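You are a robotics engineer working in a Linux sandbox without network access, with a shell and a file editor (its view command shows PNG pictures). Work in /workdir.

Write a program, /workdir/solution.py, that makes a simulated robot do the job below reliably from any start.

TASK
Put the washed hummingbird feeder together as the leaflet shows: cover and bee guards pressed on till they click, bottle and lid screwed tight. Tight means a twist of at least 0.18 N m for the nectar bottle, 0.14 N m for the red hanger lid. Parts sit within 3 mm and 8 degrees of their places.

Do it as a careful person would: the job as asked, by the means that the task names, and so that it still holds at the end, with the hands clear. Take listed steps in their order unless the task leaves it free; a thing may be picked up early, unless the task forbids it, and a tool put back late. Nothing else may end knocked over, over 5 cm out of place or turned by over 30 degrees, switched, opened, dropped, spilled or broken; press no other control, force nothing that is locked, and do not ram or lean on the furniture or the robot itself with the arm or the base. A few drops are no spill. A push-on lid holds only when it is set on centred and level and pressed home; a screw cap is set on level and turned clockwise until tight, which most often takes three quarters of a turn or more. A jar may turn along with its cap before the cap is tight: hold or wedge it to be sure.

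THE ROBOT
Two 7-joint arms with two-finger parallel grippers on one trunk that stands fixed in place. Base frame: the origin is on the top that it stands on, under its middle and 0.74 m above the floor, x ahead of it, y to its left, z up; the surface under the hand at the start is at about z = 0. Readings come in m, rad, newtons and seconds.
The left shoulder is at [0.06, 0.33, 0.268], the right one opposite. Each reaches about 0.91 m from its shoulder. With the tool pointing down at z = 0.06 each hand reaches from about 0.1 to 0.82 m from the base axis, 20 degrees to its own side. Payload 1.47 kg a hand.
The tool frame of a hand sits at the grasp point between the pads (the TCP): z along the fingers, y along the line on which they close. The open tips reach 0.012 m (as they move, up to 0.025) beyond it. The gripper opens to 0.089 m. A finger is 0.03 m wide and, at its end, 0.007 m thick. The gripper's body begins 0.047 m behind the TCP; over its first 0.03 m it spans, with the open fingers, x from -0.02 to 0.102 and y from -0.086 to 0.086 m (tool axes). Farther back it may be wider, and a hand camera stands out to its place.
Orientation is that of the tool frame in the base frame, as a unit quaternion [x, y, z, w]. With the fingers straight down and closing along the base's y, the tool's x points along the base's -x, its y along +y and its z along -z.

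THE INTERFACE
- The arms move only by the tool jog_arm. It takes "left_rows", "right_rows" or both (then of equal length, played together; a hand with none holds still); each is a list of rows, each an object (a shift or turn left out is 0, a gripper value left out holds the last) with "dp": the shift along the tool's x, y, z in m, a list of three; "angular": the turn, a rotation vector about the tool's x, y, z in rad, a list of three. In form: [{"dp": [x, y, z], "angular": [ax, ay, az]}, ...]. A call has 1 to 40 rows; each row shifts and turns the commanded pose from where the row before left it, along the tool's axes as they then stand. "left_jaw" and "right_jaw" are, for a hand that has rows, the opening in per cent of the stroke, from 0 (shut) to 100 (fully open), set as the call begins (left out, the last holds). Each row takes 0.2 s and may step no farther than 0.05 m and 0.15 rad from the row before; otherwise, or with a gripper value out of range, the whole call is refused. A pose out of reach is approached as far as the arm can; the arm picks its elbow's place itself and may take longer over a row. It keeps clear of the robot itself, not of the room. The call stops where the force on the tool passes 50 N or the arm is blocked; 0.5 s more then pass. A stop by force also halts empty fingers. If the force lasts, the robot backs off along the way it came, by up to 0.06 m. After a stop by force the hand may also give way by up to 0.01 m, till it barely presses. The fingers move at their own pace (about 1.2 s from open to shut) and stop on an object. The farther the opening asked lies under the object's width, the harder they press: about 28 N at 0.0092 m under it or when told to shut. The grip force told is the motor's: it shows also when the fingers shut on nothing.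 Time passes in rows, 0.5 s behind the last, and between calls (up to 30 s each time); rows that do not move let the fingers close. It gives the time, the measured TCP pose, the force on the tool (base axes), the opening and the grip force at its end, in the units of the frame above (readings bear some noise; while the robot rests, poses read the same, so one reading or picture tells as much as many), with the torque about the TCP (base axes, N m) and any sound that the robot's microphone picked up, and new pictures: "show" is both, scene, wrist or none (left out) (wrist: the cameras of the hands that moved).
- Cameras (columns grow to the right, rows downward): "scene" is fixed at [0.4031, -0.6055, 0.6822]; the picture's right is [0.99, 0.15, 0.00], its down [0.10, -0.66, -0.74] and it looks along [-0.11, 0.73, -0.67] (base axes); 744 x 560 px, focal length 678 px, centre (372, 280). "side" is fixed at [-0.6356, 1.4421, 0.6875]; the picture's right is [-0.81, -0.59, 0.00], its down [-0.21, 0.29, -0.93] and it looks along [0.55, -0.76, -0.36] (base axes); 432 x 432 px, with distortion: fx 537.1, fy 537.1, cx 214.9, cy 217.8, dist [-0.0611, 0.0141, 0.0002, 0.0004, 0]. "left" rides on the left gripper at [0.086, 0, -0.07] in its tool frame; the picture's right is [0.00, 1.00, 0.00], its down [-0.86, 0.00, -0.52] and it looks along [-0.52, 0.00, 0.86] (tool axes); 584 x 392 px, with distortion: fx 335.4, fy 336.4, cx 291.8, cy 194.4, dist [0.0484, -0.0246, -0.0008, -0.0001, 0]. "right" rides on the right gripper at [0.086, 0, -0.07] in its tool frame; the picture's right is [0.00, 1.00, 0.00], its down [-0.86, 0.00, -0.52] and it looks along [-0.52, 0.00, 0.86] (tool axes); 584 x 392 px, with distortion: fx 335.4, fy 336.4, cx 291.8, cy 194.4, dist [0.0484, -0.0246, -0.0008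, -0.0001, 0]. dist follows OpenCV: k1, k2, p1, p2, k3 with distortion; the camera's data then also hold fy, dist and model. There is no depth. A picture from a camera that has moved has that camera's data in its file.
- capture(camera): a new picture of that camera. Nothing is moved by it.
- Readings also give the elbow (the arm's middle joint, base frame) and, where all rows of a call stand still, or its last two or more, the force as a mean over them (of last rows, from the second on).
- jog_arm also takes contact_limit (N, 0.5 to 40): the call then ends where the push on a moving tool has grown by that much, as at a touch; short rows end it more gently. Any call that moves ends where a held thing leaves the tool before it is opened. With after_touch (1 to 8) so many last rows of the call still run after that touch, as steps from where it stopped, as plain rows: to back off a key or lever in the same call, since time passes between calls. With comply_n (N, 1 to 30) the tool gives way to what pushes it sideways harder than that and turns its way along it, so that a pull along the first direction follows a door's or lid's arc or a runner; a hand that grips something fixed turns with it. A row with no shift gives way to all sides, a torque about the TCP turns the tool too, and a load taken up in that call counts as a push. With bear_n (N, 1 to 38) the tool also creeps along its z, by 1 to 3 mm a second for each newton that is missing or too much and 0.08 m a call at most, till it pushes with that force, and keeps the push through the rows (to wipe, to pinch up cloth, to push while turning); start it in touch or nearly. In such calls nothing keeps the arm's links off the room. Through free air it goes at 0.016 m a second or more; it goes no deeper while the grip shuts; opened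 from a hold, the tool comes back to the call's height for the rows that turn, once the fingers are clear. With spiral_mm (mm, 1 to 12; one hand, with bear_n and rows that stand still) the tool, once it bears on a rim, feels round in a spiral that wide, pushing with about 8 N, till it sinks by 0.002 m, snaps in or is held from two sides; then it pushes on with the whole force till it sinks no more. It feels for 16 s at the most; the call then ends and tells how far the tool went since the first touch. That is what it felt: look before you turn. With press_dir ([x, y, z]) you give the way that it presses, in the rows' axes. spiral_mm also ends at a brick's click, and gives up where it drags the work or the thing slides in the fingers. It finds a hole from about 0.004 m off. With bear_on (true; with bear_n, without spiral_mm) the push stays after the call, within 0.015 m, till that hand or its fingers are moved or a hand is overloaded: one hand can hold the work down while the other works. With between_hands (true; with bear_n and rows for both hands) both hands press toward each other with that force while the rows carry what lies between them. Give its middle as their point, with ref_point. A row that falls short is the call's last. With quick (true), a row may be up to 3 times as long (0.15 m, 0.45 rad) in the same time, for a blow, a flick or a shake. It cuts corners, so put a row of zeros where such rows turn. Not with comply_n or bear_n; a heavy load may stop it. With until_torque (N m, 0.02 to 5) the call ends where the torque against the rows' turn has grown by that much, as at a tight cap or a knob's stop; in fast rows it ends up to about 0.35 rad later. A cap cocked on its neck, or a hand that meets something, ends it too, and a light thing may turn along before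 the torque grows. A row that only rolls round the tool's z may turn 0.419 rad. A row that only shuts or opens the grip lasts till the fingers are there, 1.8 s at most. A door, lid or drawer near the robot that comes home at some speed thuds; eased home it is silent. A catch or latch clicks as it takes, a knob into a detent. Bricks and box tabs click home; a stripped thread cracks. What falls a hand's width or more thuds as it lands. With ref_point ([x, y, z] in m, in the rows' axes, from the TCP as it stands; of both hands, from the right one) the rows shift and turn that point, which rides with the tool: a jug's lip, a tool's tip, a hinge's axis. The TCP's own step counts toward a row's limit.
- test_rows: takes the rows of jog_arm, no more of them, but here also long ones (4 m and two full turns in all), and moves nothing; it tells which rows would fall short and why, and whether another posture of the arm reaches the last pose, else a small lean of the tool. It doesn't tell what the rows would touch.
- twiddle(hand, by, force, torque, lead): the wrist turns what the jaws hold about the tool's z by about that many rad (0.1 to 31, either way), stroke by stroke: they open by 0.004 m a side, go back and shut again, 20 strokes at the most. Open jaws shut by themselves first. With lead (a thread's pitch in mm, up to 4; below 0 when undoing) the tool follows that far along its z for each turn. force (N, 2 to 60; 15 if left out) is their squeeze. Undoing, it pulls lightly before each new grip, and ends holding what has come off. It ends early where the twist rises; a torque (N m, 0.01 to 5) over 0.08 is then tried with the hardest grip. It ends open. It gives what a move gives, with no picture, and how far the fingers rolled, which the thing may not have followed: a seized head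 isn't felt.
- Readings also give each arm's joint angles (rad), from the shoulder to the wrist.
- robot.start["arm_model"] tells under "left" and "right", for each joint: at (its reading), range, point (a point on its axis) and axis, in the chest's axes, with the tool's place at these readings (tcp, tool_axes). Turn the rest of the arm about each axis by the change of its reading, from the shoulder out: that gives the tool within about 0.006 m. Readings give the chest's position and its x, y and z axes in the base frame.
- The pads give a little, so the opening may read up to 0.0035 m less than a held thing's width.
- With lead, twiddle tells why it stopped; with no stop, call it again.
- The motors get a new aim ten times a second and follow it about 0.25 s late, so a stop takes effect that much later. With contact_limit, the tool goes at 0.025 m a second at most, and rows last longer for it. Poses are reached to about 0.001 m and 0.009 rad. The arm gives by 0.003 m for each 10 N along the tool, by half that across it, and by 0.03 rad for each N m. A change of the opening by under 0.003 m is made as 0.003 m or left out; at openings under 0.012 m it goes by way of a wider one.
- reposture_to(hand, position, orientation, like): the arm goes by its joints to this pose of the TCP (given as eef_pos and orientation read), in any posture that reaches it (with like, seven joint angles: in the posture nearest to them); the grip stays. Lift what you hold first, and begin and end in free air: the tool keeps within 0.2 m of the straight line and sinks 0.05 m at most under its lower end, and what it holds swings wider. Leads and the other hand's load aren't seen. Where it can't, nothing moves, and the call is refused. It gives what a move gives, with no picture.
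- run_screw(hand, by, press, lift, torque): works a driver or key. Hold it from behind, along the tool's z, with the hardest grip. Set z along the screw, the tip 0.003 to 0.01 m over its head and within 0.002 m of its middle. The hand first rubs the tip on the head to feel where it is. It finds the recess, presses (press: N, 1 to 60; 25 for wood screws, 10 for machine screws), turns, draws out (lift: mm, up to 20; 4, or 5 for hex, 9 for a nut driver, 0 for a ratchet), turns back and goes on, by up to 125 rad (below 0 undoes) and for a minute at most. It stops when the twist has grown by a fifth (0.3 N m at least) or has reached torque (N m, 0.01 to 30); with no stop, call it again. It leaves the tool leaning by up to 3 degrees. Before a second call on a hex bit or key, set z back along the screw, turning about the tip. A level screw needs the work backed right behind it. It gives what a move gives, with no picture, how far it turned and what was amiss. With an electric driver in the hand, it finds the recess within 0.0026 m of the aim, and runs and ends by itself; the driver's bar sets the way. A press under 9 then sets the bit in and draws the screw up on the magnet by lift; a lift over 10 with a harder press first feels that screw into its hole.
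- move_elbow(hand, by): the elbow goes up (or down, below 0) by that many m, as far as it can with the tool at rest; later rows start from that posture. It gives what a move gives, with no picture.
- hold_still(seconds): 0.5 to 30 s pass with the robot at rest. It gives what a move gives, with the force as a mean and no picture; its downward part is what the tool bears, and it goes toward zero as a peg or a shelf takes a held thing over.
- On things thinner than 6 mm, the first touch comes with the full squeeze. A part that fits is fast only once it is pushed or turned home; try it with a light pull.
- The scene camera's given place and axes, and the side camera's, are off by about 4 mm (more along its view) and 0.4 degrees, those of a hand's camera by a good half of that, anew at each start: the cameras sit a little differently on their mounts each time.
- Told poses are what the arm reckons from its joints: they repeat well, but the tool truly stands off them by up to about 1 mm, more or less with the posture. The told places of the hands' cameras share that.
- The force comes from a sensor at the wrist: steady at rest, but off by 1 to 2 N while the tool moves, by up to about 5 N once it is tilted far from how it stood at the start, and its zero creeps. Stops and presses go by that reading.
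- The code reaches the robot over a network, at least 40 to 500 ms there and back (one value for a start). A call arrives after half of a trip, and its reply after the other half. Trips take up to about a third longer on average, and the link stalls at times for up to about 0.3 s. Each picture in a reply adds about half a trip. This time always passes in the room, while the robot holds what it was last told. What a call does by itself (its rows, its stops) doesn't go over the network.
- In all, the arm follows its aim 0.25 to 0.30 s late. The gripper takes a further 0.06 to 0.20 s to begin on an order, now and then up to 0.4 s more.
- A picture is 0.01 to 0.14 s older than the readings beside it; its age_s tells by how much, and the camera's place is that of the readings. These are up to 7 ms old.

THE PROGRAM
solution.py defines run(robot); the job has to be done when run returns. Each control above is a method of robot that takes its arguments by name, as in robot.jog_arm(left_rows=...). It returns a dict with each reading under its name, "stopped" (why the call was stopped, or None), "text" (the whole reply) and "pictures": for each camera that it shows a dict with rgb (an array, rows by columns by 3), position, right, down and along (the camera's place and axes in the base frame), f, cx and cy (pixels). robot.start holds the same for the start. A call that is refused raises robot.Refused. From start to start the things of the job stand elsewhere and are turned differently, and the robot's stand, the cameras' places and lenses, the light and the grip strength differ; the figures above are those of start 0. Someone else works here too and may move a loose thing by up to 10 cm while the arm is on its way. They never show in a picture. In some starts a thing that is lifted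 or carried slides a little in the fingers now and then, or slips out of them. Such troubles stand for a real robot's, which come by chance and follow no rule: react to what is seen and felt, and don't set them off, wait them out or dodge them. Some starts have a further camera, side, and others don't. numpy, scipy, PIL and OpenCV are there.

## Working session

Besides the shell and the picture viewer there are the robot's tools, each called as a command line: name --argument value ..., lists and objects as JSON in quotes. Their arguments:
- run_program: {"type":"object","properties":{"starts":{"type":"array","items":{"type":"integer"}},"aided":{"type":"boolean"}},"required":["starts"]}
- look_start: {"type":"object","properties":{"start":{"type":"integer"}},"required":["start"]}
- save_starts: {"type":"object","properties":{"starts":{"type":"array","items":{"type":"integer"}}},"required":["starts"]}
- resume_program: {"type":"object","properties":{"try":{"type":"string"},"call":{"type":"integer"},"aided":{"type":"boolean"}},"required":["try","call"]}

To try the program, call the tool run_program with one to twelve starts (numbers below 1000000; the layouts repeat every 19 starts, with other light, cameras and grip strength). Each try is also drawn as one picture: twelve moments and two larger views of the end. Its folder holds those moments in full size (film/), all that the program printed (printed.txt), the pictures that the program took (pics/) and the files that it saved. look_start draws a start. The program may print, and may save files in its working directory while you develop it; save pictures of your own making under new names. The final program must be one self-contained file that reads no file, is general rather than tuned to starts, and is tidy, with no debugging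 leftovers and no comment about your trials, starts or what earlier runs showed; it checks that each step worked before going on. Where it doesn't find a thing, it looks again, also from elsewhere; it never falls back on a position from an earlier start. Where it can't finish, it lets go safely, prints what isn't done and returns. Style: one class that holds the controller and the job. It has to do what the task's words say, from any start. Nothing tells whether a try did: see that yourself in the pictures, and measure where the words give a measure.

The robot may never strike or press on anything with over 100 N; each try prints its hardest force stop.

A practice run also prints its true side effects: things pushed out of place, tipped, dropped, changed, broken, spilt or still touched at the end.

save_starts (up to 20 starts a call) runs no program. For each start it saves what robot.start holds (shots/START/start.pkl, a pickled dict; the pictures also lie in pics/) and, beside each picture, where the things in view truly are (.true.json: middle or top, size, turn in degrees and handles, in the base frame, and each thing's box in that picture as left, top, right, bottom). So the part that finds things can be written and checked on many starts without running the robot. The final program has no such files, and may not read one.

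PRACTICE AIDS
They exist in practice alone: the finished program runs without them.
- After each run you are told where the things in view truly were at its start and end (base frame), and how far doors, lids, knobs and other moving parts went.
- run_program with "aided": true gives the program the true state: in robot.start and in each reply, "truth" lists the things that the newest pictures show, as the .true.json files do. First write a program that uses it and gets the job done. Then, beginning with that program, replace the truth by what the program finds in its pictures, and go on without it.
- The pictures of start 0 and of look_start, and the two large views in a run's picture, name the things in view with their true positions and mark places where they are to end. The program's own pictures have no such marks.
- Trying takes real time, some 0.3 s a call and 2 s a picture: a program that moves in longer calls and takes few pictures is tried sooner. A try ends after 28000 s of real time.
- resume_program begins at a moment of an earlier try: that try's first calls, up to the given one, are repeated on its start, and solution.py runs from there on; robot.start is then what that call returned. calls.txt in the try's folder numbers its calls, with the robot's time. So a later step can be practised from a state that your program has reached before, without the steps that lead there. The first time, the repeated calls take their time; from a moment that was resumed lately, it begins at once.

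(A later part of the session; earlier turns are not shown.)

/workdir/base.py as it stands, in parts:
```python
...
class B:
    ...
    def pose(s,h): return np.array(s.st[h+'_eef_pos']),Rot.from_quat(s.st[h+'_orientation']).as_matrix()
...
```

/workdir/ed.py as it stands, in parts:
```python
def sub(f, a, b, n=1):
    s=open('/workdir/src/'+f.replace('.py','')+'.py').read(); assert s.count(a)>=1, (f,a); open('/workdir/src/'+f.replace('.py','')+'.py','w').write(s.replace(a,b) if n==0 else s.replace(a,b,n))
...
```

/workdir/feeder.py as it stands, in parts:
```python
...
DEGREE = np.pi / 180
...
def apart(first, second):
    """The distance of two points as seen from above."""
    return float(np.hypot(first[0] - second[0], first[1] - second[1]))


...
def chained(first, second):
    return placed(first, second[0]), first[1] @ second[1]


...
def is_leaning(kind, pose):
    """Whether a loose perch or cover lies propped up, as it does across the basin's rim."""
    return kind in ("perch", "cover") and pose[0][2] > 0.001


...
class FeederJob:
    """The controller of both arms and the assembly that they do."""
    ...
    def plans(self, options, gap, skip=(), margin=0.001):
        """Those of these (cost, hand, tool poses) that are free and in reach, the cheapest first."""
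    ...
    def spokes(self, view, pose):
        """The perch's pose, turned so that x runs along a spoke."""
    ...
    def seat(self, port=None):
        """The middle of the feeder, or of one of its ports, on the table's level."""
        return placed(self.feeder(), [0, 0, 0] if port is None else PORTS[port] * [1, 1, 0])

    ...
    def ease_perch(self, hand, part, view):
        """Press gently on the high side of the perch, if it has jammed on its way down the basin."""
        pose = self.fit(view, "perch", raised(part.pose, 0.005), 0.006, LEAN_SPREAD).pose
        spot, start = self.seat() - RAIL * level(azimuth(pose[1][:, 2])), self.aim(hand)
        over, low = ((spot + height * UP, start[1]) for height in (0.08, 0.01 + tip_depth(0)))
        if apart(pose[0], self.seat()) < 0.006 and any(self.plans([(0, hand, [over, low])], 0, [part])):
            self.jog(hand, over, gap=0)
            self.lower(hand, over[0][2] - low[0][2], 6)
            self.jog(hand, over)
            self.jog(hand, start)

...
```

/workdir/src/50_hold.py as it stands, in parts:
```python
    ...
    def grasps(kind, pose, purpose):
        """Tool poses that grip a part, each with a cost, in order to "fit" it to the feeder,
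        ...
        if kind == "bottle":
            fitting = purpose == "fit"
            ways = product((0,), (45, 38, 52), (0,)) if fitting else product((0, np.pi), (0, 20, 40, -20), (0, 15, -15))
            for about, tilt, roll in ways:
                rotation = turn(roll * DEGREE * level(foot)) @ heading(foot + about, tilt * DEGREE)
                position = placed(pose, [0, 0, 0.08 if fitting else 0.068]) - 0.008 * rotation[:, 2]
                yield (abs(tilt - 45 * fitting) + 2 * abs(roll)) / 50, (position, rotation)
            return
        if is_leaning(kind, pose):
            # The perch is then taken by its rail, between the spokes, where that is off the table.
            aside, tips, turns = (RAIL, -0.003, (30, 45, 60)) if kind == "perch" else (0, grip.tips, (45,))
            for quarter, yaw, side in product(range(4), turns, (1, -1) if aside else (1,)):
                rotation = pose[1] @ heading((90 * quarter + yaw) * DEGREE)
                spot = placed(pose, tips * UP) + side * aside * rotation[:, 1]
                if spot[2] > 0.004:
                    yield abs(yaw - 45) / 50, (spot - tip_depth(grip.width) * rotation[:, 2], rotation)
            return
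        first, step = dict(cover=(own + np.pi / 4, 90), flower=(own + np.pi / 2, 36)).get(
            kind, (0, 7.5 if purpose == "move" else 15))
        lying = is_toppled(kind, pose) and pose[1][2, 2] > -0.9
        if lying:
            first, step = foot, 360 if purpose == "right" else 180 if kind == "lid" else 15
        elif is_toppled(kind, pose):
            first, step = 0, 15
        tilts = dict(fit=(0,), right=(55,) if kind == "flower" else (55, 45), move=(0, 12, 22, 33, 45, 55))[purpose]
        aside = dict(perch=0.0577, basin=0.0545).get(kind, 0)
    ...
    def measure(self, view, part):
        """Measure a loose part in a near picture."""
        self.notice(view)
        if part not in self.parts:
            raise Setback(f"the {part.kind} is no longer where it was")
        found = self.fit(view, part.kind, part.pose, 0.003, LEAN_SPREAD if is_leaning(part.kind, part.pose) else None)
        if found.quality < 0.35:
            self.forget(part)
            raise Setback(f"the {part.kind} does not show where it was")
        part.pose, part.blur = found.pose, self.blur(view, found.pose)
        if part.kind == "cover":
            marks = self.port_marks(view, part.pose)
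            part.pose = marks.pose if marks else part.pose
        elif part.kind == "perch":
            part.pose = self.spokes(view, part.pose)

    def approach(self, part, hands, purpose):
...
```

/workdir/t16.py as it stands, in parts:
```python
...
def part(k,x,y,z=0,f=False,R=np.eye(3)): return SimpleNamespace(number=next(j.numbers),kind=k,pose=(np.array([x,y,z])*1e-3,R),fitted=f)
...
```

View /workdir/pics/f56.png

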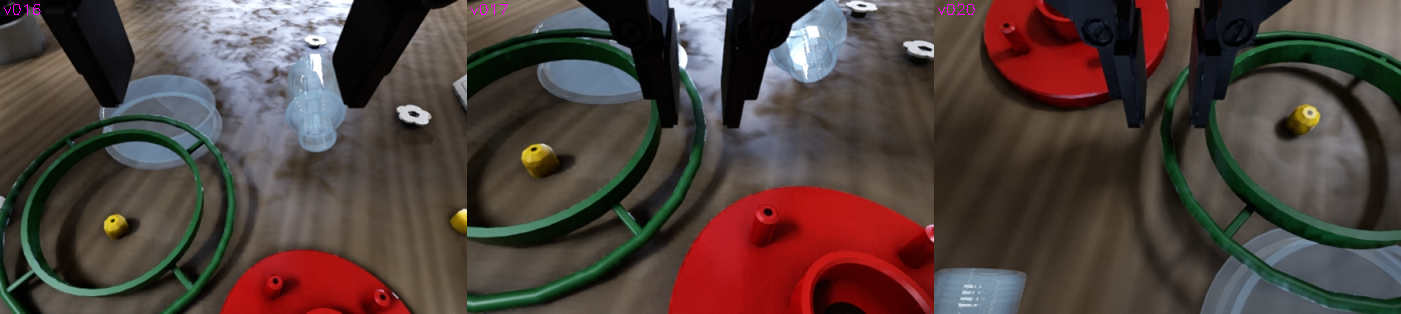

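```bash
cd /workdir && cat >> ed.py <<'E'
def S(a,b):
    import glob
    w=[f for f in glob.glob('/workdir/src/*.py') if a in open(f).read()]
    assert len(w)==1 and open(w[0]).read().count(a)==1,(w,a)
    sub(w[0].split('/')[-1],a,b)
E
python3 - <<'E'
from ed import *
s=open('src/50_hold.py').read()
i=s.index("        if is_leaning(kind, pose):\n            # The perch"); j=s.index("        first, step = dict(cover=")
S(s[i:j],'''        if is_leaning(kind, pose):
            for cost, tool in FeederJob.grasps(kind, (np.zeros(3), np.eye(3)), "fit"):
                yield cost, chained(pose, tool)
            return
''')
S('''        elif part.kind == "perch":
            part.pose = self.spokes(view, part.pose)
''','')
S('''        if apart(pose[0], self.seat()) < 0.006 and any(self.plans([(0, hand, [over, low])], 0, [part])):
''','''        jammed = apart(pose[0], self.seat()) < 0.006 and pose[1][2, 2] > np.cos(10 * DEGREE)
        if jammed and any(self.plans([(0, hand, [over, low])], 0, [part])):
''')
E
./build.sh xr.py xi.py
```

```text
(no output)
```

run_program --starts '[0,1,2,3,7]' --aided true

```text
start 0: the program ran to its end; ended at 215 s after 116 calls; force stops 0; side effects: none; picture: runs/057_start0/film.png
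truly, at the start (base frame, m): nectar basin middle [0.337, 0.223, 0.015], turned -179.0 degrees; green perch ring middle [0.305, 0.481, 0.006], turned 153.0 degrees; white feeder flower middle [0.612, 0.371, 0.006], turned -92.0 degrees; white feeder flower middle [0.546, 0.143, 0.006], turned 68.0 degrees; white feeder flower middle [0.411, 0.095, 0.006], turned -109.0 degrees; white feeder flower middle [0.485, 0.15, 0.006], turned -168.0 degrees; black seal ring middle [0.291, -0.121, 0.003], turned -90.0 degrees; red basin cover middle [0.173, -0.177, 0.016], turned 18.0 degrees; yellow bee guard middle [0.571, -0.023, 0.007], turned 49.0 degrees; yellow bee guard middle [0.476, 0.076, 0.007], turned 107.0 degrees; yellow bee guard middle [0.168, 0.212, 0.007], turned 10.0 degrees; yellow bee guard middle [0.286, 0.094, 0.007], turned -125.0 degrees; nectar bottle middle [0.358, 0.013, 0.028], turned 18.0 degrees; red hanger lid middle [0.498, 0.009, 0.018], turned -105.0 degrees; leaflet middle [0.712, 0.108, 0.133], turned -86.0 degrees
truly, at the end (base frame, m): nectar basin middle [0.339, 0.239, 0.015], turned 173.0 degrees; green perch ring middle [0.339, 0.238, 0.01], turned 150.0 degrees; white feeder flower middle [0.612, 0.371, 0.006], turned -92.0 degrees; white feeder flower middle [0.546, 0.143, 0.006], turned 68.0 degrees; white feeder flower middle [0.411, 0.095, 0.006], turned -109.0 degrees; white feeder flower middle [0.485, 0.15, 0.006], turned -168.0 degrees; black seal ring middle [0.291, -0.121, 0.003], turned -90.0 degrees; red basin cover middle [0.173, -0.177, 0.016], turned 18.0 degrees; yellow bee guard middle [0.571, -0.023, 0.007], turned 49.0 degrees; yellow bee guard middle [0.476, 0.076, 0.007], turned 107.0 degrees; yellow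 bee guard middle [0.168, 0.212, 0.007], turned 10.0 degrees; yellow bee guard middle [0.286, 0.094, 0.007], turned -125.0 degrees; nectar bottle middle [0.358, 0.013, 0.028], turned 18.0 degrees; red hanger lid middle [0.498, 0.009, 0.018], turned -105.0 degrees; leaflet middle [0.712, 0.108, 0.133], turned -86.0 degrees
Setback in placing perch 1 of 1: the perch does not sit in its place
Setback in placing perch 1 of 1: the fingers do not get down to the perch
Setback in placing perch 1 of 1: the fingers did not get hold of the perch
Setback in placing perch 1 of 1: the fingers did not get hold of the perch
Setback in placing perch 1 of 1: the fingers did not get hold of the perch
Setback in placing perch 1 of 1: the fingers did not get hold of the perch
Not done: placing perch 1 of 1, placing cover 1 of 1, placing flower 1 of 4, placing flower 2 of 4, placing flower 3 of 4, placing flower 4 of 4, placing guard 1 of 4, placing guard 2 of 4, placing guard 3 of 4, placing guard 4 of 4, placing seal 1 of 1, placing bottle 1 of 1, screwing the bottle tight, placing lid 1 of 1, screwing the lid tight

start 1: the program ran to its end; ended at 295 s after 142 calls; force stops 0; side effects: none; picture: runs/057_start1/film.png
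truly, at the start (base frame, m): nectar basin middle [0.381, 0.204, 0.015], turned 1.0 degrees; green perch ring middle [0.282, 0.503, 0.006], turned 170.0 degrees; white feeder flower middle [0.428, 0.444, 0.006], turned 82.0 degrees; white feeder flower middle [0.475, 0.329, 0.006], turned 101.0 degrees; white feeder flower middle [0.414, 0.046, 0.006], turned 71.0 degrees; white feeder flower middle [0.531, 0.203, 0.006], turned 155.0 degrees; black seal ring middle [0.231, -0.106, 0.003], turned -75.0 degrees; red basin cover middle [0.204, 0.094, 0.016], turned 56.0 degrees; yellow bee guard middle [0.538, 0.366, 0.007], turned 64.0 degrees; yellow bee guard middle [0.472, 0.283, 0.007], turned 166.0 degrees; yellow bee guard middle [0.528, 0.01, 0.007], turned 20.0 degrees; yellow bee guard middle [0.291, 0.245, 0.007], turned -169.0 degrees; nectar bottle middle [0.415, -0.181, 0.028], turned -68.0 degrees; red hanger lid middle [0.257, -0.219, 0.018], turned -115.0 degrees; leaflet middle [0.693, 0.252, 0.133], turned -95.0 degrees
truly, at the end (base frame, m): nectar basin middle [0.405, 0.179, 0.015], turned 2.0 degrees; green perch ring middle [0.404, 0.178, 0.01], turned 178.0 degrees; white feeder flower middle [0.428, 0.444, 0.006], turned 82.0 degrees; white feeder flower middle [0.475, 0.329, 0.006], turned 101.0 degrees; white feeder flower middle [0.414, 0.046, 0.006], turned 71.0 degrees; white feeder flower middle [0.531, 0.203, 0.006], turned 155.0 degrees; black seal ring middle [0.231, -0.106, 0.003], turned -75.0 degrees; red basin cover middle [0.405, 0.179, 0.038], turned 98.0 degrees; yellow bee guard middle [0.538, 0.366, 0.007], turned 64.0 degrees; yellow bee guard middle [0.472, 0.283, 0.007], turned 166.0 degrees; yellow bee guard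 middle [0.528, 0.01, 0.007], turned 20.0 degrees; yellow bee guard middle [0.291, 0.245, 0.007], turned -169.0 degrees; nectar bottle middle [0.415, -0.181, 0.028], turned -68.0 degrees; red hanger lid middle [0.257, -0.219, 0.018], turned -115.0 degrees
Setback in placing perch 1 of 1: the perch slipped out of the left hand
Setback in placing cover 1 of 1: the cover slipped out of the right hand
The feeder is put together.

start 2: the program ran to its end; ended at 231 s after 123 calls; force stops 0; side effects: none; picture: runs/057_start2/film.png
truly, at the start (base frame, m): nectar basin middle [0.421, 0.306, 0.015], turned -14.0 degrees; green perch ring middle [0.195, 0.51, 0.006], turned 58.0 degrees; white feeder flower middle [0.371, 0.546, 0.006], turned 93.0 degrees; white feeder flower middle [0.426, 0.499, 0.006], turned 132.0 degrees; white feeder flower middle [0.449, 0.437, 0.006], turned -66.0 degrees; white feeder flower middle [0.209, 0.126, 0.006], turned -45.0 degrees; black seal ring middle [0.278, 0.026, 0.003], turned 8.0 degrees; red basin cover middle [0.394, 0.009, 0.016], turned 88.0 degrees; yellow bee guard middle [0.242, 0.204, 0.007], turned -93.0 degrees; yellow bee guard middle [0.422, 0.183, 0.007], turned -85.0 degrees; yellow bee guard middle [0.286, 0.151, 0.007], turned 90.0 degrees; yellow bee guard middle [0.506, 0.158, 0.007], turned -10.0 degrees; nectar bottle middle [0.294, -0.184, 0.028], turned 101.0 degrees; red hanger lid middle [0.184, -0.131, 0.018], turned -136.0 degrees; leaflet middle [0.698, 0.3, 0.133], turned -90.0 degrees
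truly, at the end (base frame, m): nectar basin middle [0.423, 0.305, 0.015], turned -14.0 degrees; green perch ring middle [0.423, 0.305, 0.01], turned 59.0 degrees; white feeder flower middle [0.371, 0.546, 0.006], turned 93.0 degrees; white feeder flower middle [0.426, 0.499, 0.006], turned 132.0 degrees; white feeder flower middle [0.449, 0.437, 0.006], turned -66.0 degrees; white feeder flower middle [0.209, 0.126, 0.006], turned -45.0 degrees; black seal ring middle [0.278, 0.026, 0.003], turned 8.0 degrees; red basin cover middle [0.423, 0.305, 0.038], turned 65.0 degrees; yellow bee guard middle [0.242, 0.204, 0.007], turned -93.0 degrees; yellow bee guard middle [0.422, 0.183, 0.007], turned -85.0 degrees; yellow bee guard middle [0.286, 0.151, 0.007], turned 90.0 degrees; yellow bee guard middle [0.506, 0.158, 0.007], turned -10.0 degrees; nectar bottle middle [0.294, -0.184, 0.028], turned 101.0 degrees; red hanger lid middle [0.184, -0.131, 0.018], turned -136.0 degrees
Setback in placing perch 1 of 1: the perch slipped out of the left hand
Setback in placing cover 1 of 1: the cover slipped out of the left hand
The feeder is put together.

start 3: the program ran to its end; ended at 185 s after 116 calls; force stops 0; side effects: none; picture: runs/057_start3/film.png
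truly, at the start (base frame, m): nectar basin middle [0.431, 0.287, 0.015], turned 86.0 degrees; green perch ring middle [0.27, 0.513, 0.006], turned 36.0 degrees; white feeder flower middle [0.519, 0.517, 0.006], turned 127.0 degrees; white feeder flower middle [0.48, 0.172, 0.006], turned -147.0 degrees; white feeder flower middle [0.451, 0.582, 0.006], turned -87.0 degrees; white feeder flower middle [0.319, 0.258, 0.006], turned 36.0 degrees; black seal ring middle [0.181, -0.021, 0.003], turned 117.0 degrees; red basin cover middle [0.34, 0.058, 0.016], turned -169.0 degrees; yellow bee guard middle [0.573, 0.359, 0.007], turned -121.0 degrees; yellow bee guard middle [0.418, 0.428, 0.007], turned 22.0 degrees; yellow bee guard middle [0.229, 0.174, 0.007], turned 148.0 degrees; yellow bee guard middle [0.187, -0.165, 0.007], turned -117.0 degrees; nectar bottle middle [0.522, 0.018, 0.028], turned -108.0 degrees; red hanger lid middle [0.358, -0.137, 0.018], turned -118.0 degrees; leaflet middle [0.723, 0.318, 0.133], turned -88.0 degrees
truly, at the end (base frame, m): nectar basin middle [0.435, 0.287, 0.015], turned 86.0 degrees; green perch ring middle [0.435, 0.287, 0.01], turned 38.0 degrees; white feeder flower middle [0.519, 0.517, 0.006], turned 127.0 degrees; white feeder flower middle [0.48, 0.172, 0.006], turned -147.0 degrees; white feeder flower middle [0.451, 0.582, 0.006], turned -87.0 degrees; white feeder flower middle [0.319, 0.255, 0.005], turned 34.0 degrees; black seal ring middle [0.181, -0.021, 0.003], turned 117.0 degrees; red basin cover middle [0.435, 0.287, 0.038], turned -135.0 degrees; yellow bee guard middle [0.573, 0.359, 0.007], turned -121.0 degrees; yellow bee guard middle [0.418, 0.428, 0.007], turned 22.0 degrees; yellow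 bee guard middle [0.229, 0.174, 0.007], turned 148.0 degrees; yellow bee guard middle [0.187, -0.165, 0.007], turned -117.0 degrees; nectar bottle middle [0.522, 0.018, 0.028], turned -108.0 degrees; red hanger lid middle [0.358, -0.137, 0.018], turned -118.0 degrees
Setback in placing perch 1 of 1: the perch slipped out of the left hand
Setback in placing cover 1 of 1: the cover slipped out of the left hand
The feeder is put together.

start 7: the program ran to its end; ended at 236 s after 125 calls; force stops 0; side effects: none; picture: runs/057_start7/film.png
truly, at the start (base frame, m): nectar basin middle [0.295, -0.093, 0.015], turned 129.0 degrees; green perch ring middle [0.22, 0.143, 0.006], turned -158.0 degrees; white feeder flower middle [0.509, 0.096, 0.006], turned -161.0 degrees; white feeder flower middle [0.434, 0.151, 0.006], turned 137.0 degrees; white feeder flower middle [0.55, -0.008, 0.006], turned -43.0 degrees; white feeder flower middle [0.226, -0.221, 0.006], turned 93.0 degrees; black seal ring middle [0.325, -0.542, 0.003], turned 83.0 degrees; red basin cover middle [0.469, -0.253, 0.016], turned -81.0 degrees; yellow bee guard middle [0.544, -0.359, 0.007], turned 38.0 degrees; yellow bee guard middle [0.316, -0.214, 0.007], turned -11.0 degrees; yellow bee guard middle [0.57, -0.133, 0.007], turned -172.0 degrees; yellow bee guard middle [0.495, -0.506, 0.007], turned 161.0 degrees; nectar bottle middle [0.444, -0.043, 0.028], turned -78.0 degrees; red hanger lid middle [0.314, -0.4, 0.018], turned 116.0 degrees; leaflet middle [0.721, -0.12, 0.133], turned -86.0 degrees
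truly, at the end (base frame, m): nectar basin middle [0.295, -0.09, 0.015], turned 129.0 degrees; green perch ring middle [0.295, -0.09, 0.01], turned -158.0 degrees; white feeder flower middle [0.509, 0.096, 0.006], turned -161.0 degrees; white feeder flower middle [0.434, 0.151, 0.006], turned 137.0 degrees; white feeder flower middle [0.55, -0.008, 0.006], turned -43.0 degrees; white feeder flower middle [0.203, -0.218, 0.006], turned 102.0 degrees; black seal ring middle [0.325, -0.542, 0.003], turned 83.0 degrees; red basin cover middle [0.295, -0.09, 0.038], turned -61.0 degrees; yellow bee guard middle [0.544, -0.359, 0.007], turned 38.0 degrees; yellow bee guard middle [0.316, -0.214, 0.007], turned -11.0 degrees; yellow bee guard middle [0.57, -0.133, 0.007], turned -172.0 degrees; yellow bee guard middle [0.495, -0.506, 0.007], turned 161.0 degrees; nectar bottle middle [0.444, -0.043, 0.028], turned -78.0 degrees; red hanger lid middle [0.314, -0.4, 0.018], turned 116.0 degrees
Setback in placing perch 1 of 1: the perch slipped out of the right hand
Setback in placing cover 1 of 1: the cover slipped out of the right hand
The feeder is put together.
```

```bash
cd /workdir && ls && wc -l src/*
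```

```text
base.py
build.sh
cal3.pkl
cal8.pkl
calib1.py
cam.py
crop.py
dev.py
devlib.py
e1.py
e2.py
e3.py
e4.py
ed.py
ev.sh
feeder.py
final_042.py
final_050.py
final_053.py
fing.py
geo.py
holds.py
inj.json
kin.py
kin.sh
lay.py
lg.sh
meas.py
meas2.py
mkinj.py
mont.py
off.py
p.py
p1.py
p2.py
pics
runs
shots
slips.py
solution.py
src
src_021
src_022
src_026
src_032
src_033
src_036
src_039
src_042
src_050
src_053
src_055
start0
stcall.py
t1.py
t10.py
t11.py
t12.py
t13.py
t14.py
t14b.py
t15.py
t16.py
t17.py
t18.py
t19.py
t2.py
t20.py
t21.py
t22.py
t23.py
t24.py
t25.py
t26.py
t27.py
t28.py
t29.py
t3.py
t30.py
t31.py
t32.py
t33.py
t34.py
t4.py
t5.py
t6.py
t7.py
t8.py
t9.py
t_det.py
t_kin.py
t_leaf.py
t_plan.py
t_sig.py
truth.py
undo.py
x1.py
x2.py
x3.py
x4.py
x5.py
x6.py
x7.py
xb.py
xe.py
xh.py
xi.py
xp.py
xr.py
xt.py
xu.py
   306 src/00_head.py
   106 src/10_arm.py
    92 src/15_room.py
   202 src/20_move.py
   230 src/30_see.py
   328 src/40_find.py
   284 src/50_hold.py
   447 src/60_steps.py
     2 src/90_run.py
  1997 total
```

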